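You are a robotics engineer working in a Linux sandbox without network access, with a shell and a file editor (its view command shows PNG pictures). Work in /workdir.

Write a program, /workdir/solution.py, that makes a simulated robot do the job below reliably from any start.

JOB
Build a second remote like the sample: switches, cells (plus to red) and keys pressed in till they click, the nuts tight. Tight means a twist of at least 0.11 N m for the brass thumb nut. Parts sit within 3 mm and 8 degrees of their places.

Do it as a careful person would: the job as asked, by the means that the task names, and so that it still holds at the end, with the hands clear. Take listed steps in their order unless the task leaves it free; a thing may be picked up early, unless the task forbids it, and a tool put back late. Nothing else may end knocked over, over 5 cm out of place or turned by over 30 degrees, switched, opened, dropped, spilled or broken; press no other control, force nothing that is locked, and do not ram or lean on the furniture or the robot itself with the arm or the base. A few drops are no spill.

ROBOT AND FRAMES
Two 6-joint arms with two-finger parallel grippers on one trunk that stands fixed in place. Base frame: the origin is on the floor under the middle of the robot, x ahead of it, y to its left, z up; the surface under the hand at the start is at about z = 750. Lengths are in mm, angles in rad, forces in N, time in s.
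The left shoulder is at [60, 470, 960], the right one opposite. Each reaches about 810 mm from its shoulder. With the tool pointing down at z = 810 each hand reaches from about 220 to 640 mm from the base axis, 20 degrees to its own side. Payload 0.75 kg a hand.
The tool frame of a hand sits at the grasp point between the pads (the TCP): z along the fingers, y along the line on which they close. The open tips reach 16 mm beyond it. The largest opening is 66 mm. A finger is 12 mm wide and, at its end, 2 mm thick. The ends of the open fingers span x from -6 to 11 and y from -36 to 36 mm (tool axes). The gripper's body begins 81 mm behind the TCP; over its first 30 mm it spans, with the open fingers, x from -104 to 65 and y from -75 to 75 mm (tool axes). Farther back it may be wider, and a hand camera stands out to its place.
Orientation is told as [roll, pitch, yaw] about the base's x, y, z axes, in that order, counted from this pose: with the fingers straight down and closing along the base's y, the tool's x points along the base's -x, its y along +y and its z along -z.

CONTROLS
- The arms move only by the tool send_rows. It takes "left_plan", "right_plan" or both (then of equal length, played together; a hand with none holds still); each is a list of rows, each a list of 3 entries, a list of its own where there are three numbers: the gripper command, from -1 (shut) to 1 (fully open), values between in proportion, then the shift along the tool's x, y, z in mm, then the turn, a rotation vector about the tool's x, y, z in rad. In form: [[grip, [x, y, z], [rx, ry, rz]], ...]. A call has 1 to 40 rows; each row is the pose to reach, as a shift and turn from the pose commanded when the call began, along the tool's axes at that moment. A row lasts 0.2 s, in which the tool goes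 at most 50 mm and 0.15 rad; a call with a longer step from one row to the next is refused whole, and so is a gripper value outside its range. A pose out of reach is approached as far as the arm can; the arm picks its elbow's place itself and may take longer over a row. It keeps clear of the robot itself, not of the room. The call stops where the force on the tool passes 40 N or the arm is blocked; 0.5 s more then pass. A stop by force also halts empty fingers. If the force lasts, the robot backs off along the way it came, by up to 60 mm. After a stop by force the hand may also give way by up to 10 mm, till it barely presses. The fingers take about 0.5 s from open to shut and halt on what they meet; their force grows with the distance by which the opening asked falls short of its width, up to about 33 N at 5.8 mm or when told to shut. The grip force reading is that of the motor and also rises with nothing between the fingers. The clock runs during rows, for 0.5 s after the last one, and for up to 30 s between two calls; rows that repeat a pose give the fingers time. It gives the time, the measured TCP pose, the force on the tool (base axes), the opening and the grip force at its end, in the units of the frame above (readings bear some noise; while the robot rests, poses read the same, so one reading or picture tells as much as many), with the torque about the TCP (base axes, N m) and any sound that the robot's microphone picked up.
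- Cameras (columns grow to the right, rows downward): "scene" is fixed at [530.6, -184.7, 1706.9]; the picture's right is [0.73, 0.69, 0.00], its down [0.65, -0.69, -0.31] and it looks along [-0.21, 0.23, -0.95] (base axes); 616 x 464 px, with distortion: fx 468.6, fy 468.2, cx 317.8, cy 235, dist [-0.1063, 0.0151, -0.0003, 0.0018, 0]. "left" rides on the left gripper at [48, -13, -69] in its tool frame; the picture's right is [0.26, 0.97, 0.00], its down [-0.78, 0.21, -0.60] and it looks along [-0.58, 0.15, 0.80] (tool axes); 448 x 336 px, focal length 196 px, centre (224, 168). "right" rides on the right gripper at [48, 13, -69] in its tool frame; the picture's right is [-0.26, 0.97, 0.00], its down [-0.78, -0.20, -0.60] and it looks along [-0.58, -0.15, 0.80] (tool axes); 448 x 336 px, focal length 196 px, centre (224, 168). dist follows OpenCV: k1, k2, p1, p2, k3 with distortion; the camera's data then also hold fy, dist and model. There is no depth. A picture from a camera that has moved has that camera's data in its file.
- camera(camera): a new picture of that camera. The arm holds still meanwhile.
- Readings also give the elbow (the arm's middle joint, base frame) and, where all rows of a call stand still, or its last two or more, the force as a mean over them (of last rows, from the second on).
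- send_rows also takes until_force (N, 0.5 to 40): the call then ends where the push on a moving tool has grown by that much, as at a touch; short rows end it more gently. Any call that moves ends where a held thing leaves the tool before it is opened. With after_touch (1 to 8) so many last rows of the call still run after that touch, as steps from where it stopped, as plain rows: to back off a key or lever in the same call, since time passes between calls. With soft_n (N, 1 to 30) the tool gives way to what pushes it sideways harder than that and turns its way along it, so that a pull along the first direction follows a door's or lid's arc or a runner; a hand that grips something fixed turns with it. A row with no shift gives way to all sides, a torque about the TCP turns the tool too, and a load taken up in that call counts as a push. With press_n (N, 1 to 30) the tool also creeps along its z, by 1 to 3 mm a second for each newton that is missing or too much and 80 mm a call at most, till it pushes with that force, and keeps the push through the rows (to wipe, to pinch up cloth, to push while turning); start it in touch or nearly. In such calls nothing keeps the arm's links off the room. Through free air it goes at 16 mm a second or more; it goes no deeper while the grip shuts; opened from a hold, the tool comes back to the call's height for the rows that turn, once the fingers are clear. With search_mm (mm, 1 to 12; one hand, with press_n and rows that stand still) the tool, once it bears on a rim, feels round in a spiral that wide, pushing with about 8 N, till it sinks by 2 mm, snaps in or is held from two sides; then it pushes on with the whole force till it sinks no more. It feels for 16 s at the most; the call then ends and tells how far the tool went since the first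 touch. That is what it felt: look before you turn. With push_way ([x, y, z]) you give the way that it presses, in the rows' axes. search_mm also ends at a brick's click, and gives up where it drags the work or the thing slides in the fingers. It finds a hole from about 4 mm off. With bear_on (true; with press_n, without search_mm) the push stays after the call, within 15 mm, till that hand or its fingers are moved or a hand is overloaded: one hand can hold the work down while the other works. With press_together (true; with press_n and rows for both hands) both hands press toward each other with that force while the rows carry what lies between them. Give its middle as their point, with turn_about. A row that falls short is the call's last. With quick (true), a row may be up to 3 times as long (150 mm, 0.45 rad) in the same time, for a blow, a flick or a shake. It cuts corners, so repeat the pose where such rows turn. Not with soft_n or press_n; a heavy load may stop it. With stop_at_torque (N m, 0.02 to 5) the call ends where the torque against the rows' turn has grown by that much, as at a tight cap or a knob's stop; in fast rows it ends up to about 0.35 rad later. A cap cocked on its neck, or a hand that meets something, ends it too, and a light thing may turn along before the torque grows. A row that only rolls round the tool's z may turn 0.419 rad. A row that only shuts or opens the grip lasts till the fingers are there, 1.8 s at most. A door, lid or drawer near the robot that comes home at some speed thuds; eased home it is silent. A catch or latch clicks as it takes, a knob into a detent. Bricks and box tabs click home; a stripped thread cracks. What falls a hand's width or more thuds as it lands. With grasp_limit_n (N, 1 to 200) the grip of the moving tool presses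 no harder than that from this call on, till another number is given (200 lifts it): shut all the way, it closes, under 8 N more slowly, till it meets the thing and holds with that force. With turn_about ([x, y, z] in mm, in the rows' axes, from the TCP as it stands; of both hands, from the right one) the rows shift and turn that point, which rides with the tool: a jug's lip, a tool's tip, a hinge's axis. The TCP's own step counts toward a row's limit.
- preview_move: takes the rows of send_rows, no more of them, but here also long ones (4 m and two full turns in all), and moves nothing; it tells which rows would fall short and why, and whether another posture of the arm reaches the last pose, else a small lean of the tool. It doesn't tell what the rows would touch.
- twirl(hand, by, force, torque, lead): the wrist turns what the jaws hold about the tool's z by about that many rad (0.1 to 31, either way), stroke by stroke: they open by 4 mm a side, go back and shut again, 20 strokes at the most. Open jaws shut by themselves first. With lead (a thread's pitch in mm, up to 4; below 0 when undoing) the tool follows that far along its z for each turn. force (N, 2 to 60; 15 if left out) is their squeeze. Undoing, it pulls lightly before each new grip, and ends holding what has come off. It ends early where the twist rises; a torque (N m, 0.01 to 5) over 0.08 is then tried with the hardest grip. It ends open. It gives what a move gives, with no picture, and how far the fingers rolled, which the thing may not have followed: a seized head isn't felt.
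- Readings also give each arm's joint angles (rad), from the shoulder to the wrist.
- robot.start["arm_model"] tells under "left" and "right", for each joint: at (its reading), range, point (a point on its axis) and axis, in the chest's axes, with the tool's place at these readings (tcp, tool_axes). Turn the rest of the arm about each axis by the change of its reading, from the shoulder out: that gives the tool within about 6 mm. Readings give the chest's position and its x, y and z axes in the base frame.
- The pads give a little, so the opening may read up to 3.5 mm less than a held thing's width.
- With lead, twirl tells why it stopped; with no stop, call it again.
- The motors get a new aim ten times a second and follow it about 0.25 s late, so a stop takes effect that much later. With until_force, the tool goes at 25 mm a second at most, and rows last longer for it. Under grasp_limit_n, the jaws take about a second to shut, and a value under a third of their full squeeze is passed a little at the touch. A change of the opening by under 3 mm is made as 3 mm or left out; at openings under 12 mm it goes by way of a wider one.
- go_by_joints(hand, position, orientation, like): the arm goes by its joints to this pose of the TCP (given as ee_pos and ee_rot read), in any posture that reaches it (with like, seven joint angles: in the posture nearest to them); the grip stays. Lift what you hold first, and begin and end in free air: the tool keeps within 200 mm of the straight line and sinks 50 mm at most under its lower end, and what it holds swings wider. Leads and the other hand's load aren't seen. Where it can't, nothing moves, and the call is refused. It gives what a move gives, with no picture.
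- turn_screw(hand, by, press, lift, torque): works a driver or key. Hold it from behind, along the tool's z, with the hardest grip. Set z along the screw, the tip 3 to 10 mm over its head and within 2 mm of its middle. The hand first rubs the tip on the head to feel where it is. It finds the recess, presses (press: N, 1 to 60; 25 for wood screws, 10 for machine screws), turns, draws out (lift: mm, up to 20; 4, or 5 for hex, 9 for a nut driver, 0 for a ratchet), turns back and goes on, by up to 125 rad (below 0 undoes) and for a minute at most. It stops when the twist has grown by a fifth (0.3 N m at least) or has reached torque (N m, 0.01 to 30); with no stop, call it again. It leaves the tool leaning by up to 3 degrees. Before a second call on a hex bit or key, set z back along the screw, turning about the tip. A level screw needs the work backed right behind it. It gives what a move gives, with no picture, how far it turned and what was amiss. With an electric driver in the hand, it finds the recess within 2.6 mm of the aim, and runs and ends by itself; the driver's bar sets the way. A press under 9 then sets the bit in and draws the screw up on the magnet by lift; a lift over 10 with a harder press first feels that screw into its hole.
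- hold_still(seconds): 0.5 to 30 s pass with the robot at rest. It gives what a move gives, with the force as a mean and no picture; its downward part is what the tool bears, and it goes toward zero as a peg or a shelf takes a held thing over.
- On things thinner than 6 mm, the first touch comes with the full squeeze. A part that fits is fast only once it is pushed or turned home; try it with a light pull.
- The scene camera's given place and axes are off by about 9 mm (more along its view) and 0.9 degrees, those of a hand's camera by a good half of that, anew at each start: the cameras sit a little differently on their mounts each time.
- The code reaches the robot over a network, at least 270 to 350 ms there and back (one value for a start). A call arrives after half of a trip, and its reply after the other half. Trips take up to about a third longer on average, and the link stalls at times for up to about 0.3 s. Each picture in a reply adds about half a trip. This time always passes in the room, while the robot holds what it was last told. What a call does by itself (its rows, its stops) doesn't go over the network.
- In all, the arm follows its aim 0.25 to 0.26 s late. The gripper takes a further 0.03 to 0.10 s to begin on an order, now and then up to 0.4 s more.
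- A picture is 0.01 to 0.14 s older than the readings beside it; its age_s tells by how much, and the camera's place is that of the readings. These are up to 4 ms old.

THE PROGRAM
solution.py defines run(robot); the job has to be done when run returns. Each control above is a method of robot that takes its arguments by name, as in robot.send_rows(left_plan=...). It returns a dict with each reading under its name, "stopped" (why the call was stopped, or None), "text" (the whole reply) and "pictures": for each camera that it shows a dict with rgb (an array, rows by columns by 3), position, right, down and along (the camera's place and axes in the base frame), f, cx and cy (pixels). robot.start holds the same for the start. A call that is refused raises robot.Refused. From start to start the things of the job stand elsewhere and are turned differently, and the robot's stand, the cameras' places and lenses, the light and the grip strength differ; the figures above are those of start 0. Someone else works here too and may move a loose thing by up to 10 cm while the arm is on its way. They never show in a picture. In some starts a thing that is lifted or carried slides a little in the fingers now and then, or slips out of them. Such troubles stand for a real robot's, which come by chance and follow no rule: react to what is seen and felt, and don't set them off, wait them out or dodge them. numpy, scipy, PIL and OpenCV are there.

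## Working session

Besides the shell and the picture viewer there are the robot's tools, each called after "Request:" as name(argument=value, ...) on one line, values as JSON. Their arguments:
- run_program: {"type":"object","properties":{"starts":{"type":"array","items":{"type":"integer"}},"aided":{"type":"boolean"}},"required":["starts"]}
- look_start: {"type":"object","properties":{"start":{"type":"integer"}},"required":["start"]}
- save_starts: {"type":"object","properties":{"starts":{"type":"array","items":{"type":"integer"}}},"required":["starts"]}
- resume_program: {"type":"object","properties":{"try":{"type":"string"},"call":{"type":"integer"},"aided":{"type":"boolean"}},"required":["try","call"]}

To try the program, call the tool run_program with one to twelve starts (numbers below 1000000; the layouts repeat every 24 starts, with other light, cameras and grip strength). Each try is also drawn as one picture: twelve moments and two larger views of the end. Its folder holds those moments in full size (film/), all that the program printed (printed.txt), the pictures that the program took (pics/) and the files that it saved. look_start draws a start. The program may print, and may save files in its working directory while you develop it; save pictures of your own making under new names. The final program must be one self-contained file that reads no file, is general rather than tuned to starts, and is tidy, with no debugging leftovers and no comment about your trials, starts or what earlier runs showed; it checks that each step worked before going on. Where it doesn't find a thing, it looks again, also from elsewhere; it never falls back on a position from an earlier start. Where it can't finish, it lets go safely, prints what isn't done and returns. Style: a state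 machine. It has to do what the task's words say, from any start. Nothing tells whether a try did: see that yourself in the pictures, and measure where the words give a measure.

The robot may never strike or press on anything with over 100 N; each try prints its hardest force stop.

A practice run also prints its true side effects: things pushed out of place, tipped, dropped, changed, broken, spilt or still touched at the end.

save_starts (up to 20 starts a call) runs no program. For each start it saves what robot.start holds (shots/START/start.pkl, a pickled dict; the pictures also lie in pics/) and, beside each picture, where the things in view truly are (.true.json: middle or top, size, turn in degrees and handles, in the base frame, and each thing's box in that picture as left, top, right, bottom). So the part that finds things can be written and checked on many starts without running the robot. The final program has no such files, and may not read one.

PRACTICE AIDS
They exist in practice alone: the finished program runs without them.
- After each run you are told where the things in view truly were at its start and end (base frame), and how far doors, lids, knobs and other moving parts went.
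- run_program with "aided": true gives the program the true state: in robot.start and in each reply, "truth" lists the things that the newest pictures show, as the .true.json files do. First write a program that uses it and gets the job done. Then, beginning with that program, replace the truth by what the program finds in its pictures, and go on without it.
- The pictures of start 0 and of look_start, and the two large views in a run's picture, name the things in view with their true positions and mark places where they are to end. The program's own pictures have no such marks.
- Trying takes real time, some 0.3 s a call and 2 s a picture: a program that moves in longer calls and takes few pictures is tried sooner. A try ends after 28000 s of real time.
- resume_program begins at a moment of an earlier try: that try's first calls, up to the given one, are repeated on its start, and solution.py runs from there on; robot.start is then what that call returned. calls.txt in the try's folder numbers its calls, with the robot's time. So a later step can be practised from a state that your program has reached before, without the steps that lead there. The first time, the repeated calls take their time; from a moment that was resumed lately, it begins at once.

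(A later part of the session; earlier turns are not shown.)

```bash
cd /workdir && cat src/50_parts.py src/60_hand.py
```

```text
# ---------------------------------------------------------------------------- the parts' shapes

SIGHTS = unit(box(*[np.arange(-7, 8)] * 3) + 1e-6)


class Shape:
    """A part made of prisms, in its own frame: x runs along it and z is up once it is fitted.

    It keeps points on its edges, each with the edge's direction and the normals of the two faces
    that meet there. Marks are (place, normal, layer); rests are the axes that may point up.
    """

    def __init__(self, name, prisms, rests, marks=(), spacing=4.):
        self.name, self.marks = name, marks
        self.pieces, edges = [], []
        for index, (profile, axis, low, high) in enumerate(prisms):
            normal, sides = np.eye(3)[axis], np.delete(np.eye(3), axis, 0)
            ring = np.array(profile, float) @ sides
            runs = np.roll(ring, -1, 0) - ring
            faces = unit(np.cross(runs, np.cross(*sides)))
            self.pieces.append(np.vstack([ring + low * normal, ring + high * normal]))
            for corner, run, face, last_face in zip(ring, runs, faces, np.roll(faces, 1, 0)):
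                for start, span, normals in [(corner + low * normal, run, (face, -normal)),
                                             (corner + high * normal, run, (face, normal)),
                                             (corner + low * normal, (high - low) * normal, (face, last_face))]:
                    count = max(1, round(np.linalg.norm(span) / spacing))
                    edges += [np.r_[start + span * (k + .5) / count, unit(np.cross(*normals)), *normals, index]
                              for k in range(count)]
        edges = np.array(edges, np.float32)
        self.points, self.tangents, self.front, self.back = np.split(edges[:, :12], 4, 1)
        self.piece_of = edges[:, 12]
        self.corners = np.vstack(self.pieces)
        self.radius = np.linalg.norm(self.corners, axis=1).max()
        self.girth = 4 * self.radius / spacing     # about how many points lie on the outline
        self.rests = np.array([Rotation.align_vectors([Z], [up])[0].as_matrix() for up in rests])
        self.bare = np.ones((len(SIGHTS), len(edges)), bool)     # for each line of sight: not backed by another piece
        for index, corners in enumerate(self.pieces if len(prisms) > 1 else []):
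            planes = ConvexHull(corners).equations
            heights, slants = self.points @ planes[:, :3].T + planes[:, 3] - .2, (SIGHTS @ planes[:, :3].T)[:, None] + 1e-9
            enter = np.where(slants < 0, -heights / slants, -np.inf).max(-1)
            leave = np.where(slants > 0, -heights / slants, np.inf).min(-1)
            self.bare &= (enter > leave) | (self.piece_of == index)


def oblong(x, y):
    return [(-x, -y), (x, -y), (x, y), (-x, y)]


def circle(radius):
    return drum(radius, 0, 0, 16)[:16, :2]


SWITCH = Shape("switch", [(oblong(14, 5), 2, -8, 8)], [Z, Y, X, -Z],
               [(np.array([x, 5. * side, 5]), side * Y, "rivet") for x in (-10.5, 10.5) for side in (-1, 1)]
               + [(np.array([0, 0, 9.2]), Z, "button")])
KEY = Shape("key", [([(-25, -3.5), (25, -3.5), (25, 8.4), (21, 8.5), (0, 5), (-21, 8.5), (-25, 8.4)], 1, -8, 8),
                    (oblong(21.3, 5.3), 2, -8.5, -3.5)], [Z, Y, -Z], spacing=5.)
NUT = Shape("nut", [(circle(10.1), 2, -2, 7), (circle(6.1), 2, -7, -2)], [Z, Y, -Z], spacing=5.)
CELL = Shape("cell", [(circle(7.1), 0, -24.7, 24.7)], [Z], spacing=8.)
PLATE = Shape("plate", [(oblong(86, 28), 2, -2.5, 2.5)], [Z], spacing=8.)
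STICK_TOP = 9.                                  # the plate lies on two sticks
KEY_COLOURS = ("blue", "red", "green", "black")
LAYERS = {"blue": "blue", "red": "red", "green": "green", "black": "dark", "orange": "yellow", "brass": "yellow",
          "pale green": "pale green"}          # in which layer a thing of each colour stands out


def terrain(points):
    """The height of the board or the table under these points."""
    return np.where((np.abs(points[..., :2]) < BOARD - 1).all(-1), 0., TABLE)


def dropped(shape, poses, ground=terrain):
    """The poses, lowered or raised till the shape touches the ground."""
    points = carry(poses, np.vstack([shape.corners, shape.points]))
    return shifted(poses, (ground(points) - points[..., 2]).max(-1)[..., None] * Z)


# ---------------------------------------------------------------------------- matching shapes to pictures

def facing(shape, view, poses):
    """Which edge points are on the outline (+-1, by the face in view), and how clearly on a crease."""
    eye = ((view.position - poses[:, :3, 3])[:, None] @ poses[:, :3, :3])[:, 0].astype(np.float32)
    front = eye @ shape.front.T - (shape.points * shape.front).sum(1)
    back = eye @ shape.back.T - (shape.points * shape.back).sum(1)
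    crease = np.clip(4 * np.minimum(front, back) / np.linalg.norm(eye, axis=1, keepdims=True) - .5, 0, 1)
    bare = shape.bare[np.rint(7 * eye / np.abs(eye).max(1, keepdims=True) + 7).astype(int) @ [225, 15, 1]]
    return ((front > 0).astype(np.float32) - (back > 0)) * bare, crease * bare


def marks_seen(shape, view, poses):
    """For each mark: its places at these poses, whether the camera can see it there, its layer."""
    for place, normal, layer in shape.marks:
        points = carry(poses, [place])[:, 0]
        towards = (unit(view.position - points) * (poses[:, :3, :3] @ normal)).sum(1)
        yield points, towards > (.15 if layer == "rivet" else -.25), layer


def likeness(shape, layer, view, poses, blur=.8):
    """How well a picture shows the shape at each pose: about 0 for not at all, about 1 for well."""
    local = (inverse(view.pose) @ poses).astype(np.float32)
    x, y, depth = np.moveaxis(local[:, :3, :3] @ shape.points.T + local[:, :3, 3:], 1, 0)
    run_x, run_y, run_depth = np.moveaxis(local[:, :3, :3] @ shape.tangents.T, 1, 0)
    x, y = x / np.maximum(depth, 1), y / np.maximum(depth, 1)
    run_x, run_y = run_x - x * run_depth, run_y - y * run_depth
    length = np.hypot(run_x, run_y) + 1e-6
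    pixels = np.stack([x, y], -1) * np.float32(view.focal) + np.float32(view.centre)
    gradient = view.sample(view.gradient(layer, blur), pixels, cv2.BORDER_CONSTANT)
    across = (gradient[..., 0] * run_y - gradient[..., 1] * run_x) / length
    along = np.abs(gradient[..., 0] * run_x + gradient[..., 1] * run_y) / length
    outline, crease = facing(shape, view, poses)
    step = across * outline
    weight = np.minimum(length, 1) * np.abs(outline)
    total = weight.sum(1)
    if layer == "dark":
        step = np.maximum(step, np.abs(across) * np.where(outline == 0, 1, .3))
        weight += .6 * np.minimum(length, 1) * crease
    step = np.maximum(step - .7 * along, 0)
    score = 1.3 * (weight * step / (step + .2)).sum(1) / (.7 * total + .3 * shape.girth)
    for points, seen, mark in marks_seen(shape, view, poses):
        pixels = view.project(points)
        strength = np.clip(view.sample(view.layer(mark), pixels), 0, 1) * view.shows(pixels)
        score += seen * (strength - .15) * (.2 if mark == "rivet" else .3)
    return score


def edge_marks(shape, layer, view, pose, reach):
    """Rows of slopes, offset and weight for what a picture shows of the shape near a pose."""
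    outline, crease = (flags[0] for flags in facing(shape, view, pose[None]))
    points, tangents = carry(pose, shape.points), shape.tangents @ pose[:3, :3].T
    pixels = view.project(points)
    runs = view.project(points + tangents) - pixels
    crease = (crease > .5) & (layer == "dark")
    use = ((outline != 0) | crease) & view.shows(pixels)
    if layer == "dark":
        use &= view.sample(view.rim(5), pixels) == 0
    normals = (unit(runs)[:, ::-1] * [-1, 1] * np.where(outline == 0, 1, outline)[:, None])[use]
    points, pixels, crease = points[use], pixels[use], crease[use, None]
    at = view.profiles(layer, pixels, normals, reach)
    step = at(-2) - at(2)
    if layer == "dark":
        step = np.maximum(step * ~crease, np.abs(step) * np.where(crease, .7, .3))
    offsets, heights = view.peaks(step, pixels, normals, reach)
    rows = [np.c_[view.slopes(points, normals, pose[:3, 3]), offsets, heights / (heights + .3)][heights > .04]]
    for point, seen, mark in marks_seen(shape, view, pose[None]):
        if seen[0]:
            points, normals = np.repeat(point, 2, 0), np.eye(2)
            pixels = view.project(points)
            offsets, heights = view.peaks(view.profiles(mark, pixels, normals, reach)(0), pixels, normals, reach)
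            weights = np.minimum(heights, 1) * (4 if mark == "rivet" else 1)
            rows.append(np.c_[view.slopes(points, normals, pose[:3, 3]), offsets, weights][heights > .15])
    return np.vstack(rows)


def polish(shape, layer, views, pose, doubt, reaches=(3, 2, 2)):
    """Fits a pose to the edges in the pictures, within its doubt."""
    first = pose
    for reach in reaches:
        rows = np.vstack([edge_marks(shape, layer, view, pose, reach) for view in views])
        step, _ = robust_solve(rows[:, :6], rows[:, 6], .5 * rows[:, 7], doubt, step_between(pose, first),
                               np.geomspace(reach, max(.6, reach / 4), 4))
        pose = stepped(pose, step)
    return pose


def level_doubt(shift, turn):
    return spread([shift, shift, .1], [.002, .002, turn])


def laid_flat(shape, pose):
    """The nearest pose in which the shape lies flat on the board, the table or the plate's sticks."""
    up = pose[2, :3]
    if shape in (NUT, CELL):
        axis = Z if shape is NUT else X
        rest = np.sign(up @ axis) * axis if abs(up @ axis) > .7 else unit(up - (up @ axis) * axis)
    else:
        rest = np.round(up / np.abs(up).max() * .5001)
    for _ in range(3):
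        pose = frame(pose[:3, 3], spin(np.cross(pose[:3, :3] @ rest, Z)) @ pose[:3, :3])
    foot = carry(pose, shape.corners)[:, 2].min()
    level = STICK_TOP if shape is PLATE and foot > STICK_TOP / 2 else terrain(pose[:3, 3])
    return shifted(pose, (level - foot) * Z)


def at_rim(shape, place, margin):
    """Whether the shape could lean on the board's rim from near this place."""
    return abs((np.abs(place[:2]) - BOARD).max()) < shape.radius + margin and shape is not PLATE


def settle_pose(shape, layer, views, pose, anywhere=False):
    """Polishes a pose as lying flat and, where it could lean, freely. Gives the better one and its likeness."""
    fits = []
    if anywhere or at_rim(shape, pose[:3, 3], 0):
        pose = polish(shape, layer, views, pose, spread(2, .12))
        sunk = abs(dropped(shape, pose)[2, 3] - pose[2, 3]) > 2.5 and not anywhere
        fits.append((pose, mean_likeness(shape, layer, views, pose[None])[0] - .06 - .1 * sunk))
    pose = polish(shape, layer, views, laid_flat(shape, pose), level_doubt(2, .1))
    return max(fits + [(pose, mean_likeness(shape, layer, views, pose[None])[0])], key=lambda fit: fit[1])


def mean_likeness(shape, layer, views, poses, blur=.8):
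    return np.mean([likeness(shape, layer, view, poses, blur) for view in views], 0)


def match(shape, layer, views, place, span=9., ground=terrain):
    """The best pose of a shape that lies within a span of a place, and its likeness."""
    chance, anywhere = np.random.default_rng(0), ground is not terrain
    turns = spin(np.arange(0, 2 * np.pi, min(.3, 5 / shape.radius))[:, None] * Z)
    spots = np.r_[place[:2], 0] + box(*[np.arange(-span, span + 1, max(3, span / 4))] * 2, [0])
    groups = [dropped(shape, frame(spots[:, None], turns @ rest).reshape(-1, 4, 4), ground) for rest in shape.rests]
    if shape is PLATE:
        groups.append(shifted(groups[0], STICK_TOP * Z))
    if anywhere or at_rim(shape, place, span):
        count = 4000
        spots = np.r_[place[:2], 0] + chance.uniform(-span, span, (count, 3))
        groups.append(dropped(shape, frame(spots, Rotation.random(count, chance).as_matrix()), ground))
    seeds = []
    for poses in groups:
        scores = mean_likeness(shape, layer, views[:4], poses, 1.6)
        for _ in range(3 if poses is not groups[-1] else 12):
            seeds.append(poses[np.argmax(scores)])
            alike = (poses[:, :3, :3] * seeds[-1][:3, :3]).sum((1, 2)) > 2.6
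            scores[alike & (np.linalg.norm(poses[:, :3, 3] - seeds[-1][:3, 3], axis=1) < 5)] = -1
    poses = np.array(seeds)
    for size, blur in ((1.6, 1.6), (1.1, 1.6), (.8, .8), (.5, .8)):
        steps = chance.normal(0, size, (len(poses), 50, 6)) * (np.arange(50) > 0)[:, None]
        tries = frame(poses[:, None, :3, 3] + steps[..., :3],
                      spin(steps[..., 3:] * 1.4 / shape.radius) @ poses[:, None, :3, :3])
        scores = mean_likeness(shape, layer, views, tries.reshape(-1, 4, 4), blur).reshape(len(poses), -1)
        poses = tries[np.arange(len(poses)), scores.argmax(1)]
    fits = [settle_pose(shape, layer, views, pose, anywhere) for pose in poses[np.argsort(-scores.max(1))[:4]]]
    best = max(fits, key=lambda fit: fit[1])[0]
    rolls = [best @ frame(axes=spin(X * np.pi / 2 * k)) for k in (1, 2, 3)] if shape in (SWITCH, KEY, NUT) else []
    fits += [settle_pose(shape, layer, views, pose, anywhere) for pose in rolls]
    return max(fits, key=lambda fit: fit[1])


def views_of(views, place, radius, most=6):
    """The nearest pictures that show all round a place, from spots that differ."""
    ring = place + drum(radius, 0, 0, 8)[:8]
    chosen = []
    for view in sorted(views, key=lambda view: np.linalg.norm(view.position - place)):
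        way = view.position - place
        if (np.linalg.norm(way) < 330 and way[2] > .5 * np.linalg.norm(way) and len(chosen) < most
                and view.shows(view.project(ring)).mean() > .7
                and all(np.linalg.norm(view.position - other.position) > 15 for other in chosen)):
            chosen.append(view)
    return chosen


def fit_held(shape, layer, view, tool, held):
    """How a part lies in the fingers, allowing for its having slid between them."""
    to_board = np.kron(np.eye(2), tool[:3, :3])
    kept = polish(shape, layer, [view], tool @ held, to_board @ spread([.7, .3, .5], [.01, .012, .012]) @ to_board.T)
    steps = np.insert(box(np.arange(-9, 9.1, 1.5), np.arange(-4, 8.1, 2), np.arange(-.45, .46, .09)), [1, 2, 3], 0, 1)
    poses = tool @ frame(held[:3, 3] + steps[:, :3], spin(steps[:, 3:]) @ held[:3, :3])
    scores = likeness(shape, layer, view, poses, 1.6) - np.abs(steps) @ [.01, 0, .015, 0, .2, 0]
    slid = polish(shape, layer, [view], poses[scores.argmax()],
                  to_board @ spread([1.5, .3, 1.5], [.01, .06, .02]) @ to_board.T, (4, 3, 2))
    gain = np.diff(likeness(shape, layer, view, np.array([kept, slid])))[0]
    return inverse(tool) @ (slid if gain > .15 else kept)


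def plus_first(views, pose, before):
    """A cell's pose with its x axis toward the plus end."""
    return pose if pose[:3, 0] @ before[:3, 0] > 0 else pose @ frame(axes=spin(np.pi * Z))


# ---------------------------------------------------------------------------- room to move

HAND_BODY = np.vstack([box(np.linspace(-104, 65, 9), np.linspace(-75, 75, 8), [-81]), box((36, 60), (-20, 0, 20), [-62]),
                       box((-25, 0, 28), (-55, -30, 30, 55), [-48])])
FINGER_POINTS = np.array([(-1.2 - .35 * back + share * (12 + .53 * back), side * (.1 * back + outer * (2.2 + .31 * back)),
                           16 - back) for side in (-1, 1) for back in (0, 4, 9, 15, 22, 30, 40, 52)
                          for share in (0, .33, .67, 1) for outer in (0, 1)])
FINGER_SPREAD = np.repeat([-Y / 2, Y / 2], len(FINGER_POINTS) // 2, 0)
CLUTTER = 35.                                   # the height allowed for whatever lies well off the board
# The robot keeps these balls of the hand (middle, radius) off its stand and off the arm's foot.
HAND_BALLS = np.array([(-99, 0, -114, 41), (2, 41, -84, 55), (2, -41, -84, 55), (64, 0, -79, 24), (2, 36, -44, 51),
                       (2, -36, -44, 51), (2, 36, 2, 33), (2, -36, 2, 33), (0, 0, -165, 60)], float)
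STAND_EDGE, STAND_TOP, FOOT_RADIUS = 166., 830., 84.


class Relief:
    """The height of the table and of all that stands on it, in cells of 1 mm."""
    CORNER = np.array([-330, -640])

    def __init__(self, pieces):
        cells = np.moveaxis(np.indices(-2 * self.CORNER), 0, -1) + self.CORNER
        self.height = terrain(cells).astype(np.float32)
        self.height[(cells[..., 0] > BOARD[0] + 55) | (np.abs(cells[..., 1]) > BOARD[1] + 55)] = CLUTTER
        self.height[cells[..., 0] < -BOARD[0] - 55] = TABLE
        for corners in sorted(pieces, key=lambda corners: corners[:, 2].max()):
            hull = cv2.convexHull(np.int32(8 * (corners[:, :2] - self.CORNER))[:, ::-1].copy())
            cv2.fillConvexPoly(self.height, hull, float(corners[:, 2].max()), shift=3)
        self.widened = {}

    def under(self, points):
        return points[..., 2] - self.gaps(points, 0)

    def gaps(self, points, margin):
        """How high the points are over everything within a margin of them."""
        if margin not in self.widened:
            disc = cv2.getStructuringElement(cv2.MORPH_ELLIPSE, (2 * margin + 1, 2 * margin + 1))
            self.widened[margin] = cv2.dilate(self.height, disc)
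        cells = np.clip(np.rint(points[..., :2]).astype(int) - self.CORNER, 0, -2 * self.CORNER - 1)
        return points[..., 2] - self.widened[margin][cells[..., 0], cells[..., 1]]

    def room(self, tools, opening, margin=1):
        """By how much the hand could sink from these poses before it is too near to something."""
        fingers = FINGER_POINTS + np.multiply.outer(opening, FINGER_SPREAD)
        return np.minimum(self.gaps(carry(tools, fingers), margin).min(-1) - 1,
                          self.gaps(carry(tools, HAND_BODY), 11 + margin).min(-1) - 7)


# ---------------------------------------------------------------------------- a hand with its camera

def tool_axes(yaw, lean):
    """Pointing down, with the camera's side raised by the lean and the whole turned by the yaw."""
    return spin(np.multiply.outer(yaw, Z)) @ spin(np.multiply.outer(lean, Y)) @ POINT_DOWN


class Hand(Arm):
    """An arm that knows from its camera's pictures where it is on the board."""
    LEVEL_VIEW = .64                            # the lean at which the camera looks straight down

    def __init__(self, robot, name, board):
        super().__init__(robot, name)
        self.calibration = Calibration(self.side, board, [15, 25, 3, .025])
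        self.read_mount = inverse(chain(self.side, self.joints)[2]) @ picture_pose(robot.start["pictures"][name])
        self.load = np.zeros((0, 3))            # the corners of the part that it holds, in the tool frame

    def leeway(self, tools):
        """How much nearer the hand may come to the robot's stand and to its own arm's foot."""
        x, y, z = np.moveaxis(carry(self.calibration.board @ tools, HAND_BALLS[:, :3]), -1, 0)
        stand = np.hypot(np.maximum(x - STAND_EDGE, 0), np.maximum(z - STAND_TOP, 0))
        foot = np.hypot(x - shoulder(self.side)[0], y - shoulder(self.side)[1]) - FOOT_RADIUS
        return (np.minimum(stand, foot) - HAND_BALLS[:, 3]).min(-1)

    def strain(self, tools):
        """A cost for coming near the joints' limits or the robot; infinite if out of reach."""
        joints = self.calibration.rough_joints(tools)
        spare = np.minimum(np.minimum(joints - JOINT_LOW, JOINT_HIGH - joints).min(-1), self.leeway(tools) / 60)
        return np.where(spare > 0, np.maximum(.8 - 4 * spare, 0) + .02 * np.abs(joints[..., 5]), np.inf)

    def reaches(self, tools):
        return np.isfinite(self.strain(tools))

    def travel(self, goal, relief, grip=None, headroom=18.):
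        """Goes to a pose by turning the joints evenly, rising over what is in the way."""
        start = self.tool
        tools = np.array([self.calibration.tool(joints)
                          for joints in np.linspace(self.joints, self.calibration.joints(goal), 40)])
        room = relief.room(tools, max(self.grip, grip or 0), 10)
        if len(self.load):
            room = np.minimum(room, relief.gaps(carry(tools, self.load), 10).min(-1))
        level = (tools[:, 2, 3] + headroom - room)[room < headroom].max(initial=-np.inf)
        tools[:, 2, 3] = np.maximum(tools[:, 2, 3], level)
        tools[1:-1, :3, 3] += np.outer(np.maximum(10 - self.leeway(tools[1:-1]), 0), [1.3, 0, .7])
        steps = np.array([step_between(*pair) for pair in zip(tools, tools[1:])])
        progress = np.cumsum(np.maximum(np.linalg.norm(steps[:, :3], axis=1) / 40,
                                        np.linalg.norm(steps[:, 3:], axis=1) / .12))
        path = [self.calibration.joints(tool) for tool in tools[1:][np.diff(np.ceil(progress), append=1e9) > 0]]
        if level > start[2, 3] + 2:
            rise = self.line(start, tools[0], 25)
            path = rise + rise[-1:] + path
        if level > goal[2, 3] + 2:
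            path += path[-1:] + self.line(tools[-1], goal, 20)
        self.follow(path, grip)

    def snap(self):
        reply = self.robot.camera(camera=self.name)
        picture = reply["pictures"][self.name]
        self.heard += str(reply.get("heard", ""))
        self.joints = joints_at(self.side, picture_pose(picture) @ inverse(self.read_mount))
        return picture, self.joints, self.grip if not len(self.load) else self.opening

    def blinkered(self, picture, pose, opening):
        """A view in which what the fingers hide is marked."""
        view = View(picture, self.mount)
        for piece, side in itertools.product(FINGER, (-1, 1)):
            view.cover(on_finger(piece, side, opening))
        view.pose = pose
        return view

    def place(self, shot, case=None, firsts=(np.zeros(6),)):
        """Turns a picture into a view with a true pose, and learns from it about the arm and the case."""
        picture, joints, opening = shot
        tool, doubt = self.calibration.expect(joints)
        view = self.blinkered(picture, tool @ self.mount, opening)
        free = view.free.copy()
        if len(self.load):
            view.cover(carry(tool, self.load), 6)
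        balance(view)
        step, covariance, agreeing = max((place_camera(view, self.mount, tool, doubt, case, first) for first in firsts),
                                         key=lambda fit: sum(fit[2]))
        view.board_marks, view.case_marks = agreeing
        if sum(agreeing) >= 40:
            self.calibration.learn(step[:6], covariance[:6, :6])
        if view.case_marks >= 25:
            case.pose, case.doubt = level_stepped(case.pose, step[6:]), covariance[6:, 6:]
            case.unsettle(.6)
        view.pose, view.free = self.calibration.tool(joints) @ self.mount, free
        balance(view)
        return view

    def look(self, case=None):
        return self.place(self.snap(), case)

    def camera_at(self, places, axes):
        """The tool poses that put the camera at these places."""
        return frame(places - axes @ self.mount[:3, 3], axes)

    def effort(self, tools):
        """A measure of how far the joints have to turn to these poses; infinite if out of reach."""
        turns = np.abs(self.calibration.rough_joints(tools) - self.joints) * [2, 2, 2, 1, 1, .6]
        return np.where(self.reaches(tools), turns.max(-1), np.inf)

    def sees(self, tools, points):
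        """For each tool pose, which of the points the camera shows clear of the open fingers."""
        view = self.blinkered(self.robot.start["pictures"][self.name], np.eye(4), WIDEST)
        view.free = cv2.erode(view.free, np.ones((25, 25)), borderValue=0)
        return view.shows(view.project(carry(inverse(tools @ self.mount), points)))

    def vantage(self, place, relief, taken=(), distance=125.):
        """A pose that shows a place from near by and from another side than the views taken."""
        axes = tool_axes(*box(np.arange(-3, 3.1, .25), (-.75, -.5, -.25, 0, .25), [0]).T[:2])
        ways = axes @ self.mount[:3, :3] @ unit(np.array([0, -.42, 1]))
        tools = self.camera_at(place - distance * ways, axes)
        tools = shifted(tools, np.maximum(12 - relief.room(tools, WIDEST, 10), 0)[:, None] * -ways / -ways[:, 2:])
        apart = [np.linalg.norm(ways - unit(place - view.position), axis=1) for view in taken]
        cost = (.4 * self.effort(tools) - 3 * np.min([np.full(len(ways), .7)] + apart, 0)
                + np.linalg.norm((tools @ self.mount)[:, :3, 3] - place, axis=1) / 50 + 4 * np.maximum(ways[:, 2] + .75, 0))
        if not np.isfinite(cost.min()):
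            raise Setback(f"the {self.name} hand cannot get a view of the place")
        return tools[cost.argmin()]

    def calibrate(self, relief):
        """Finds the camera's place on the hand and the hand's place over its own end of the board."""
        shots = []
        for along, opening in ((345, 66), (290, 50), (220, 36), (160, 66), (110, 24)):
            leans = np.tile(self.LEVEL_VIEW - np.arange(4) * .1, 2)
            yaws = np.repeat([0, np.pi], 4) - .21 * self.side
            tools = self.camera_at(np.c_[-50 * np.cos(yaws), np.full(8, along * self.side), np.full(8, 205)],
                                   tool_axes(yaws, leans))
            effort = self.effort(tools) - 20 * leans
            if np.isfinite(effort.min()):
                self.travel(tools[effort.argmin()], relief, opening, 40)
                shots.append(self.snap())
        self.mount = fit_mount(self.mount, [(View(picture, self.mount), opening) for picture, _, opening in shots])
        firsts = np.pad(box(np.arange(-50, 51, 20), np.arange(-50, 51, 20), [0]), ((0, 0), (0, 3)))
        return [self.place(shots[0], None, firsts)] + [self.place(shot) for shot in shots[1:]]

    def park(self, relief):
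        """Draws back to its own side, out of the other arm's way."""
        joints = np.array([0, -.1, 1.55, 0, 1.7, 0])
        self.travel(self.calibration.tool(joints), relief, headroom=40)


def survey_plan(hands, spots, wanted, height, chance):
    """For each hand, tool poses from which every spot is seen that many times."""
    low, high = spots.min(0) - 20, spots.max(0) + 20
    places = np.c_[chance.uniform(low[:2], high[:2], (2500, 2)), np.full(2500, height)]
    axes = tool_axes(chance.uniform(-np.pi, np.pi, 2500), chance.uniform(-.1, .6, 2500))
    options = [(hand, tools[hand.reaches(tools)]) for hand in hands for tools in [hand.camera_at(places, axes)]]
    owners = np.concatenate([[hand.name] * len(tools) for hand, tools in options])
    tools = np.concatenate([tools for _, tools in options])
    cameras = np.concatenate([(tools @ hand.mount)[:, :3, 3] for hand, tools in options])
    seen = np.concatenate([hand.sees(tools, spots) for hand, tools in options])
    seen &= np.linalg.norm(cameras[:, None] - spots, axis=-1) < 1.28 * height
    need, chosen = np.full(len(spots), float(wanted)), []
    while (gain := seen @ np.maximum(need, 0) ** 2).max() > .012 * len(spots):
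        chosen.append(gain.argmax())
        need -= seen[chosen[-1]]
        seen[np.linalg.norm(cameras - cameras[chosen[-1]], axis=1) < 30] = False
    return {hand: tools[chosen][owners[chosen] == hand.name] for hand in hands}
```

```bash
cd /workdir && cat src/70_plan.py src/75_bench.py
```

```text
# ---------------------------------------------------------------------------- planning grips

class Grips:
    """The ways to hold a shape: tool poses in its frame, in families that go round a closing axis.

    Each way is (closing axis, width, middle of the faces, their half sizes, cost), and each depth is
    (how far the tips go beyond that middle, as a share of the half size, cost). The likes are the
    turns that leave the shape looking the same.
    """
    ANGLES = np.arange(72) * np.pi / 36

    def __init__(self, axis, order, ways, depths=((.2, 0.), (-.15, .15), (-.45, .6))):
        self.likes = frame(axes=spin(np.outer(np.arange(order) * 2 * np.pi / order, axis)))
        tools, widths, costs = [], [], []
        for (closing, width, middle, half, cost), (depth, extra) in itertools.product(ways, depths):
            first = np.roll(np.abs(closing), 1)
            along = np.outer(np.cos(self.ANGLES), first) + np.outer(np.sin(self.ANGLES), np.cross(closing, first))
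            axes = np.stack([np.cross(closing, along), np.tile(closing, (72, 1)), along], -1)
            tips = middle + depth * along / np.abs(along / half).max(1, keepdims=True)
            tools.append(frame(tips - axes @ TIP, axes))
            widths += [width] * 72
            costs += [cost + extra] * 72
        self.tools, self.widths, self.costs = np.concatenate(tools), np.array(widths, float), np.array(costs)

    def rate(self, hands, relief, poses, play, margin, lean_cost):
        """For each hand, pose and grip: its cost, and the like in which it is cheapest."""
        turned = poses[:, None] @ self.likes
        down = -turned[:, :, 2, :3] @ self.tools[:, :3, 2].T
        level = np.abs(turned[:, :, 2, :3] @ self.tools[:, :3, 1].T)
        pose, like, grip = np.nonzero((down > .62) & (level < .75))
        costs = np.full((len(hands),) + down.shape, np.inf, np.float32)
        for first in range(0, len(pose), 4000):
            index = pose[first:first + 4000], like[first:first + 4000], grip[first:first + 4000]
            tools = turned[index[:2]] @ self.tools[index[2]]
            room = relief.room(tools, np.minimum(self.widths[index[2]] + play, WIDEST), margin)
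            cost = np.where(room > 0, lean_cost * (1 - down[index]) + level[index], np.inf)
            for number, hand in enumerate(hands):
                costs[(number,) + index] = cost + hand.strain(tools)
        return costs.min(2), costs.argmin(2)


GRIPS = {
    SWITCH: Grips(Z, 2, [(Y, 10, (0, 0, 0), (14, 5, 8), 0.), (X, 28, (0, 0, 0), (14, 5, 8), .25)]
                  + [(side * Z, 16, (9.5, 0, 0), (3, 5, 8), 2.5) for side in (-1, 1)]),
    KEY: Grips(Z, 2, [(Y, 16, (0, 0, 1), (25, 8, 4.5), 0.), (X, 50, (0, 0, 2.5), (25, 8, 6), .25)]
               + [(side * Z, 15, (0, 0, -1.2), (5, 5, 8), 1.5) for side in (-1, 1)]),
    NUT: Grips(Z, 24, [(Y, 20, (0, 0, 2.5), (6, 10, 4.5), 0.), (Y, 20, (-4., 0, 2.5), (6, 10, 4.5), .3)]),
    CELL: Grips(X, 12, [(Y, 14, (0, 0, 0), (6, 7, 7), 0.)], ((.4, 0.), (.25, .3))),
    PLATE: Grips(Z, 2, [(Y, 56, (0, 0, -1.5), (6, 28, 5), 0.)]),
}
WIDE_PLAY, TIGHT_PLAY = 9., 4.5                 # how much wider than a part the fingers open


def rest_poses(shape, relief):
    """Poses at free spots of the board in which a part may be put down, to be taken anew."""
    spots = box(np.arange(-80, 81, 10), np.arange(-390, 391, 10), [0])
    free = [relief.gaps(spots, int(shape.radius) + margin) > -.5 for margin in (6, 14, 24)]
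    liking = np.where(free[0], np.sum(free, 0) - np.abs(spots[:, :2]) @ [.002, .001], 0)
    chosen = []
    while liking.max() > 0 and len(chosen) < 12:
        chosen.append(spots[liking.argmax()])
        liking[np.linalg.norm(spots - chosen[-1], axis=1) < 55] = 0
    turns = spin(np.arange(16)[:, None] * np.pi / 8 * Z)
    axes = turns[:1 if shape is NUT else 16 if shape is CELL else 8]
    if shape in (SWITCH, KEY):
        axes = np.concatenate([axes, turns @ shape.rests[1]])
    if shape is NUT:
        axes = np.concatenate([axes, turns @ shape.rests[1]])
    return dropped(shape, frame(np.reshape(chosen, (-1, 1, 3)), axes).reshape(-1, 4, 4))


class Plan:
    """The next move of a part: which hand takes it how, and in which pose it lets go of it.

    The seat is the number of the seat that this move reaches, or None if the part is put down on the way.
    """

    def __init__(self, hand, grip, width, play, goal, seat):
        self.hand, self.grip, self.width, self.play = hand, grip, width, play
        self.goal, self.seat = goal, seat


def plan_move(shape, pose, seats, hands, relief):
    """The first move of the cheapest way to bring a part to one of the seats."""
    grips = GRIPS[shape]
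    wide, wide_like = grips.rate(hands, relief, pose[None], WIDE_PLAY, 2, 2.)
    tight, tight_like = grips.rate(hands, relief, pose[None], TIGHT_PLAY, 1, 2.)
    taking = np.minimum(wide, tight + .8)[:, 0] + grips.costs
    fitting, seat_like = grips.rate(hands, relief, seats, TIGHT_PLAY, 0, 12.)
    if shape is NUT:                            # it is turned by the wrist, so it has to lie on the tool's axis
        fitting[..., (grips.tools[:, 2, 2] > -.999) | (np.abs(grips.tools[:, 0, 3]) > 1)] = np.inf
    onward = seating = fitting.min(1)
    if (taking + seating).min() > 1.6 and len(rests := rest_poses(shape, relief)):
        resting, rest_like = grips.rate(hands, relief, rests, WIDE_PLAY, 3, 2.)
        families = resting.reshape(len(hands), len(rests), -1, 72)
        drops = np.arange(-4, 5) if shape in (SWITCH, KEY, NUT) else np.zeros(1, int)
        putting = np.array([np.roll(families, -drop, -1).reshape(resting.shape) + .04 * drop ** 2 for drop in drops])
        for _ in range(3):
            worth = (resting + grips.costs + onward[:, None]).min((0, 2))
            staging = putting.min(0) + worth[:, None] + 1.2
            onward = np.minimum(seating, staging.min(1))
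    total = taking + onward
    if not np.isfinite(total.min()):
        raise Setback(f"there is no way to grip and fit the {shape.name}")
    hand, grip = np.unravel_index(total.argmin(), total.shape)
    is_wide = wide[hand, 0, grip] <= tight[hand, 0, grip] + .8
    held = grips.likes[(wide_like if is_wide else tight_like)[hand, 0, grip]] @ grips.tools[grip]
    seat = fitting[hand, :, grip].argmin() if onward[hand, grip] == seating[hand, grip] else None
    if seat is not None:
        goal = seats[seat] @ grips.likes[seat_like[hand, seat, grip]] @ grips.tools[grip]
    else:
        rest = staging[hand, :, grip].argmin()
        near = grip - grip % 72 + (grip + drops[putting[:, hand, rest, grip].argmin()]) % 72
        goal = rests[rest] @ grips.likes[rest_like[hand, rest, near]] @ grips.tools[near]
    return Plan(hands[hand], held, grips.widths[grip], WIDE_PLAY if is_wide else TIGHT_PLAY, goal @ inverse(held), seat)


def plan_rest(shape, held, hand, opening, relief):
    """The pose in which to put down a part that lies like this in the hand."""
    poses = (rest_poses(shape, relief)[:, None] @ GRIPS[shape].likes).reshape(-1, 4, 4)
    tools = poses @ inverse(held)
    poses, tools = poses[tools[:, 2, 2] < -.6], tools[tools[:, 2, 2] < -.6]
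    cost = (hand.strain(tools) + 2 * tools[:, 2, 2] + .3 * np.minimum(hand.effort(tools), 9)
            + np.maximum(-relief.room(tools, opening, 3), 0))
    if not np.isfinite(cost.min(initial=np.inf)):
        raise Setback(f"there is no room to put the {shape.name} down")
    return poses[cost.argmin()]


def squeezed(found, planned):
    """How a part lies in the fingers once they have shut: centred on them and square to them."""
    held = frame(found[:3, 3], spin(spin_of(found[:3, :3] @ planned[:3, :3].T)[1] * Y) @ planned[:3, :3])
    held[1, 3] = planned[1, 3]
    return held


def nearest_like(shape, pose):
    likes = GRIPS[shape].likes
    return likes[(likes[:, :3, :3] * pose[:3, :3]).sum((1, 2)).argmax()]


# ---------------------------------------------------------------------------- what stands on the bench

def place_at(x, y, z, turn=0.):
    return frame([x, y, z], spin(turn * Z))


SWITCH_SEATS = [place_at(x, y, CASE_FLOOR + 8) for y in SOCKET_Y for x in SOCKET_X]
CELL_SEATS = [place_at(HOLDER_X, y + .5, CASE_FLOOR + 7.6, -np.pi / 2) for y in HOLDER_Y]
PLATE_SEAT = place_at(PLATE_X, 0, POST_TOP + 2.5, np.pi / 2)
KEY_SEATS = [place_at(PLATE_X, y, POST_TOP + 9) for y in SOCKET_Y]
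NUT_SEATS = [place_at(PLATE_X, y, POST_TOP + 12.3) for y in POST_Y]
CASE_PIECES = ([box((-55, 55), (-92, 92), [CASE_FLOOR])] + CASE_WALLS
               + [box((x - 16, x + 16), (y - 7, y + 7), [SOCKET_RIM]) for x in SOCKET_X for y in SOCKET_Y]
               + [corners * [1.8, 1, 1] - [.8 * HOLDER_X, 0, 0] for corners, _ in CASE_LABELS]
               + [drum(radius, 0, top) + [PLATE_X, y, 0] for y in POST_Y for radius, top in ((6.5, POST_TOP), (4, STUD_TOP))])
SAMPLE_PIECES = [box((-57, 57), (-94, 94), [26]), box((-14, 46), (-90, 90), [50])]
# What a part lies on or between at first, in its own frame.
RESTS = {PLATE: [box((x - 5, x + 5), (-35, 35), [-2.5]) for x in (-33, 33)],
         CELL: [box((-16, 16), (y - 2, y + 2), [-4]) for y in (-10, 10)]}
BENCH_SPOTS = box(np.linspace(-135, 140, 12), np.linspace(-445, 420, 36), [0])


class Part:
    def __init__(self, shape, colour, pose):
        self.shape, self.colour, self.pose = shape, colour, pose
        self.layer = LAYERS[colour]
        self.seat = None                        # its pose in the case, once it is fitted
        self.setbacks = 0

    @property
    def place(self):
        return self.pose[:3, 3]

    @property
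    def corners(self):
        return carry(self.pose, self.shape.corners)

    def likeness(self, views):
        return mean_likeness(self.shape, self.layer, views, self.pose[None])[0]


def hues(colours):
    """For white-balanced colours: red less green and green less blue, as shares of the brightest."""
    return -np.diff(colours, axis=-1) / (colours.max(-1, keepdims=True) + .02)


def is_colour(colours, name):
    known = {"grey": (0, 0), "wood": (.08, .17), "pale green": (-.14, .2), "orange": (.3, .17), "brass": (.27, .52),
             "blue": (-.16, -.47), "red": (.6, .03), "green": (-.48, .38)}
    nearest = np.linalg.norm(hues(colours)[..., None, :] - np.array(list(known.values())), axis=-1).argmin(-1)
    dark = (colours.max(-1) < .55) & (nearest <= 2) | (colours.max(-1) < .25)
    return dark if name == "black" else (nearest == list(known).index(name)) & ~dark


def remoteness(points):
    """A handicap for what lies well off the board, among things that are no part of the job."""
    return np.clip((np.abs(points[..., :2] - [10, 0]) - BOARD - 30).max(-1) / 50, 0, .45)


class Mosaic:
    """The bench from straight above, pieced together from views; it keeps track of what is accounted for."""
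    CELL, LOW, HIGH = 2., np.array([-150, -560]), np.array([220, 560])

    def __init__(self, views, ground):
        cells = np.moveaxis(np.mgrid[self.LOW[0]:self.HIGH[0]:self.CELL, self.LOW[1]:self.HIGH[1]:self.CELL], 0, -1)
        self.points = np.dstack([cells, blurred(np.float32(ground(np.dstack([cells, cells[..., 0]]))), 4) + 6])
        at_end = np.abs(np.abs(cells[..., 1]) - BOARD[1]) < 14
        stack = []
        for view in views:
            pixels = view.project(self.points)
            seen = view.shows(pixels) & (np.linalg.norm(self.points - view.position, axis=-1) < 290)
            seen = cv2.erode(np.uint8(seen), np.ones((5, 5))) > 0
            across, along = np.abs(np.gradient(blurred(view.sample(view.layer("shade"), pixels), .5)))
            edges = np.minimum(np.where(at_end, across * (np.abs(cells[..., 0]) < BOARD[0] - 10), along), .16) * seen
            spots = cv2.dilate(np.clip(np.maximum(view.layer("rivet"), view.layer("button")), 0, 1), np.ones((11, 11)))
            detail = blurred(np.float32(edges), 2.6) / .07 + view.sample(spots, pixels)
            stack.append(np.where(seen[..., None], np.dstack([view.sample(view.rgb / view.white, pixels), detail]), 99))
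        stack = np.sort(np.float32(stack), 0)
        count = (stack[..., :1] < 99).sum(0, keepdims=True)
        middle = sum(np.take_along_axis(stack, index // 2, 0)[0] for index in (np.maximum(count - 1, 0), count)) / 2
        self.seen = count[0, ..., 0] > 0
        self.colours, self.detail = middle[..., :3], middle[..., 3]
        self.open = np.uint8(self.seen)

    def close(self, corners, margin):
        """Takes the ground under a convex piece for accounted for."""
        hull = cv2.convexHull(np.int32((corners[:, :2] - self.LOW) / self.CELL + .5)[:, ::-1].copy())
        cv2.fillConvexPoly(self.open, hull, 0)
        cv2.polylines(self.open, [hull], True, 0, int(2 * margin / self.CELL + 1))

    def mask(self, colour):
        return np.float32(is_colour(self.colours, colour) & (self.open > 0))

    def oblong(self, half):
        """The pose of the best pale green oblong of this size, or None."""
        pattern = oblong_pattern(np.array(half), self.CELL)
        size = int(np.hypot(*pattern.shape)) | 1
        evidence = self.mask("pale green") + .6 * sum(self.mask(colour) for colour in KEY_COLOURS[:3] + ("orange",))
        best = .3 * pattern[pattern > 0].sum(), None
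        for turn in range(0, 180, 2):
            warp = cv2.getRotationMatrix2D((np.array(pattern.shape[::-1]) - 1) / 2, turn, 1)
            warp[:, 2] += (size - np.array(pattern.shape[::-1])) / 2
            turned = cv2.warpAffine(pattern, warp, (size, size))
            _, score, _, (column, row) = cv2.minMaxLoc(cv2.filter2D(evidence, -1, turned, borderType=cv2.BORDER_CONSTANT))
            if score > best[0]:
                best = score, place_at(*self.points[row, column, :2], 0, np.radians(turn))
        return best[1]

    def blob(self, colour):
        """The middle of the best patch of this colour, or None."""
        evidence = self.mask(colour)
        if colour == "black":
            evidence *= np.minimum(self.detail + terrain(self.points) / -TABLE * .5, 1.5) / 1.2
        _, height, _, (column, row) = cv2.minMaxLoc(blurred(evidence, 3) * self.open * (1 - remoteness(self.points)))
        return self.points[row, column] if height > .3 else None


def fit_case(views, pose):
    """Fits a case to the views, either way round; None if its labels do not show."""
    fits = []
    for turn in (0, np.pi):
        fitted = pose @ place_at(0, 0, 0, turn)
        for margin in (6, 4, 2, 2):
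            rows = np.vstack([case_marks(view, fitted, fitted[:3, 3], margin) for view in views])[:, 6:]
            step, _ = robust_solve(rows[:, :3], rows[:, 3], rows[:, 4], np.diag([25, 25, .01]), np.zeros(3), (3, 2, 1))
            fitted = level_stepped(fitted, step)
        near = views_of(views, fitted[:3, 3], 30) or views
        fits.append((np.mean([colour_share(near, carry(fitted, label.mean(0) + box((-4, 4), (-1, 0, 1), [0])), colour)
                              for label, colour in CASE_LABELS]), fitted))
    share, pose = max(fits, key=lambda fit: fit[0])
    return Case(pose) if share > .2 else None


def colour_share(views, points, colour):
    """How much of what the views show at these points has this colour."""
    shown = [view.sample(view.rgb / view.white, pixels)[view.shows(pixels)]
             for view in views for pixels in [view.project(points)]]
    return is_colour(np.vstack(shown), colour).mean() if sum(map(len, shown)) else 0.


def key_order(views, case):
    """The colours of the keys on a case, and how well they show."""
    tops = [carry(case.pose @ seat, box(np.arange(-18, 19, 4), (-3, 0, 3), [6])) for seat in KEY_SEATS]
    shares = [{colour: colour_share(views_of(views, top.mean(0), 10) or views, top, colour) for colour in KEY_COLOURS}
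              for top in tops]
    return max(((order, np.mean([share[colour] for share, colour in zip(shares, order)]))
                for order in itertools.permutations(KEY_COLOURS)), key=lambda fit: fit[1])


class Bench:
    """What is known of the case, the sample and the parts."""

    def __init__(self):
        self.case = self.sample = self.order = None
        self.parts, self.clutter = [], []

    def pieces(self):
        """The pieces of the case and of what is fitted to it."""
        fitted = [part for part in self.parts if part.seat is not None]
        for part in fitted:
            part.pose = self.case.pose @ part.seat
        return [carry(self.case.pose, piece) for piece in CASE_PIECES if self.case] + [part.corners for part in fitted]

    def relief(self, without=None):
        if not (self.case and self.sample):
            return Relief([box((-150, 150), (-460, 460), [62])])
        return Relief(self.pieces() + self.clutter + [carry(self.sample.pose, piece) for piece in SAMPLE_PIECES]
                      + [part.corners for part in self.parts if part.seat is None and part is not without])

    def match(self, shape, colour, views, place, span):
        """The part of this kind that best fits the views near a place, and its likeness."""
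        on_case = (np.abs(carry(inverse(self.case.pose), [place])[0, :2]) < CASE_BASE.max(0)[:2] + 5).all()
        ground = Relief(self.pieces()).under if on_case else terrain
        pose, score = match(shape, LAYERS[colour], views, place, span, ground)
        return Part(shape, colour, pose), score

    def find_cases(self, views, mosaic):
        for _ in range(2):
            if (pose := mosaic.oblong(CASE_BASE.max(0)[:2])) is None or not (found := fit_case(views, pose)):
                break
            mosaic.close(carry(found.pose, CASE_BASE), 2)
            order, share = key_order(views, found)
            if self.case and self.sample:
                is_sample = np.diff([np.linalg.norm(step_between(pose, old.pose)[:2]) for old in (self.sample, self.case)]) > 0
            else:
                is_sample = share > .4
            if is_sample:
                self.sample, self.order = found, self.order or order
            else:
                self.case = found
        if not (self.case and self.sample):
            raise Setback("the case and the sample are not both in sight")

    def take_stock(self, views, kinds):
        """Finds the case, the sample and the loose parts of these kinds (shape, colour) that the views show."""
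        self.find_cases(views, Mosaic(views, terrain))
        mosaic = Mosaic(views, Relief(self.pieces()).under)
        mosaic.close(carry(self.sample.pose, CASE_BASE), 12)
        for part in list(self.parts):
            near = views_of(views, part.place, 15)
            if part.seat is None and len(near) > 1 and part.likeness(near) < .3:
                self.parts.remove(part)
            else:
                mosaic.close(part.corners, 4)
        loose = [(part.shape, part.colour) for part in self.parts if part.seat is None]
        missing = Counter(kinds) - Counter(loose)
        for colour in sorted({colour for _, colour in missing}, key=lambda colour: (colour == "black", colour)):
            finds = sorted(self.candidates(views, mosaic, colour, {shape for shape, of in kinds if of == colour}),
                           key=lambda find: -find[1])
            for part, score in finds:
                if missing[part.shape, colour] > 0 and score > .45:
                    missing[part.shape, colour] -= 1
                    if part.shape is CELL:
                        part.pose = plus_first(views, part.pose, CELL_SEATS[0])
                    self.parts.append(part)
                    self.clutter += [carry(laid_flat(part.shape, part.pose), rest) for rest in RESTS.get(part.shape, [])]

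    def candidates(self, views, mosaic, colour, shapes):
        if colour == "pale green":
            opened = mosaic.open.copy()
            mosaic.close(carry(self.case.pose, CASE_BASE), 2)
            pose, mosaic.open = mosaic.oblong(PLATE.corners.max(0)[:2]), opened
            if pose is not None and (near := views_of(views, pose[:3, 3], 60)):
                yield self.match(PLATE, colour, near, pose[:3, 3], 3)
            return
        for _ in range(14):
            if (place := mosaic.blob(colour)) is None:
                return
            mosaic.close(place + drum(5, 0, 0), 3)
            if near := views_of(views, place, 15):
                part, score = max((self.match(shape, colour, near, place, min(shape.radius / 2, 12)) for shape in shapes),
                                  key=lambda find: find[1])
                score -= remoteness(part.place)
                known = min((np.linalg.norm(part.place - other.place) for other in self.parts), default=99) < 8
                if score > .45 and not known:
                    mosaic.close(part.corners, 5)
                    yield part, score
```

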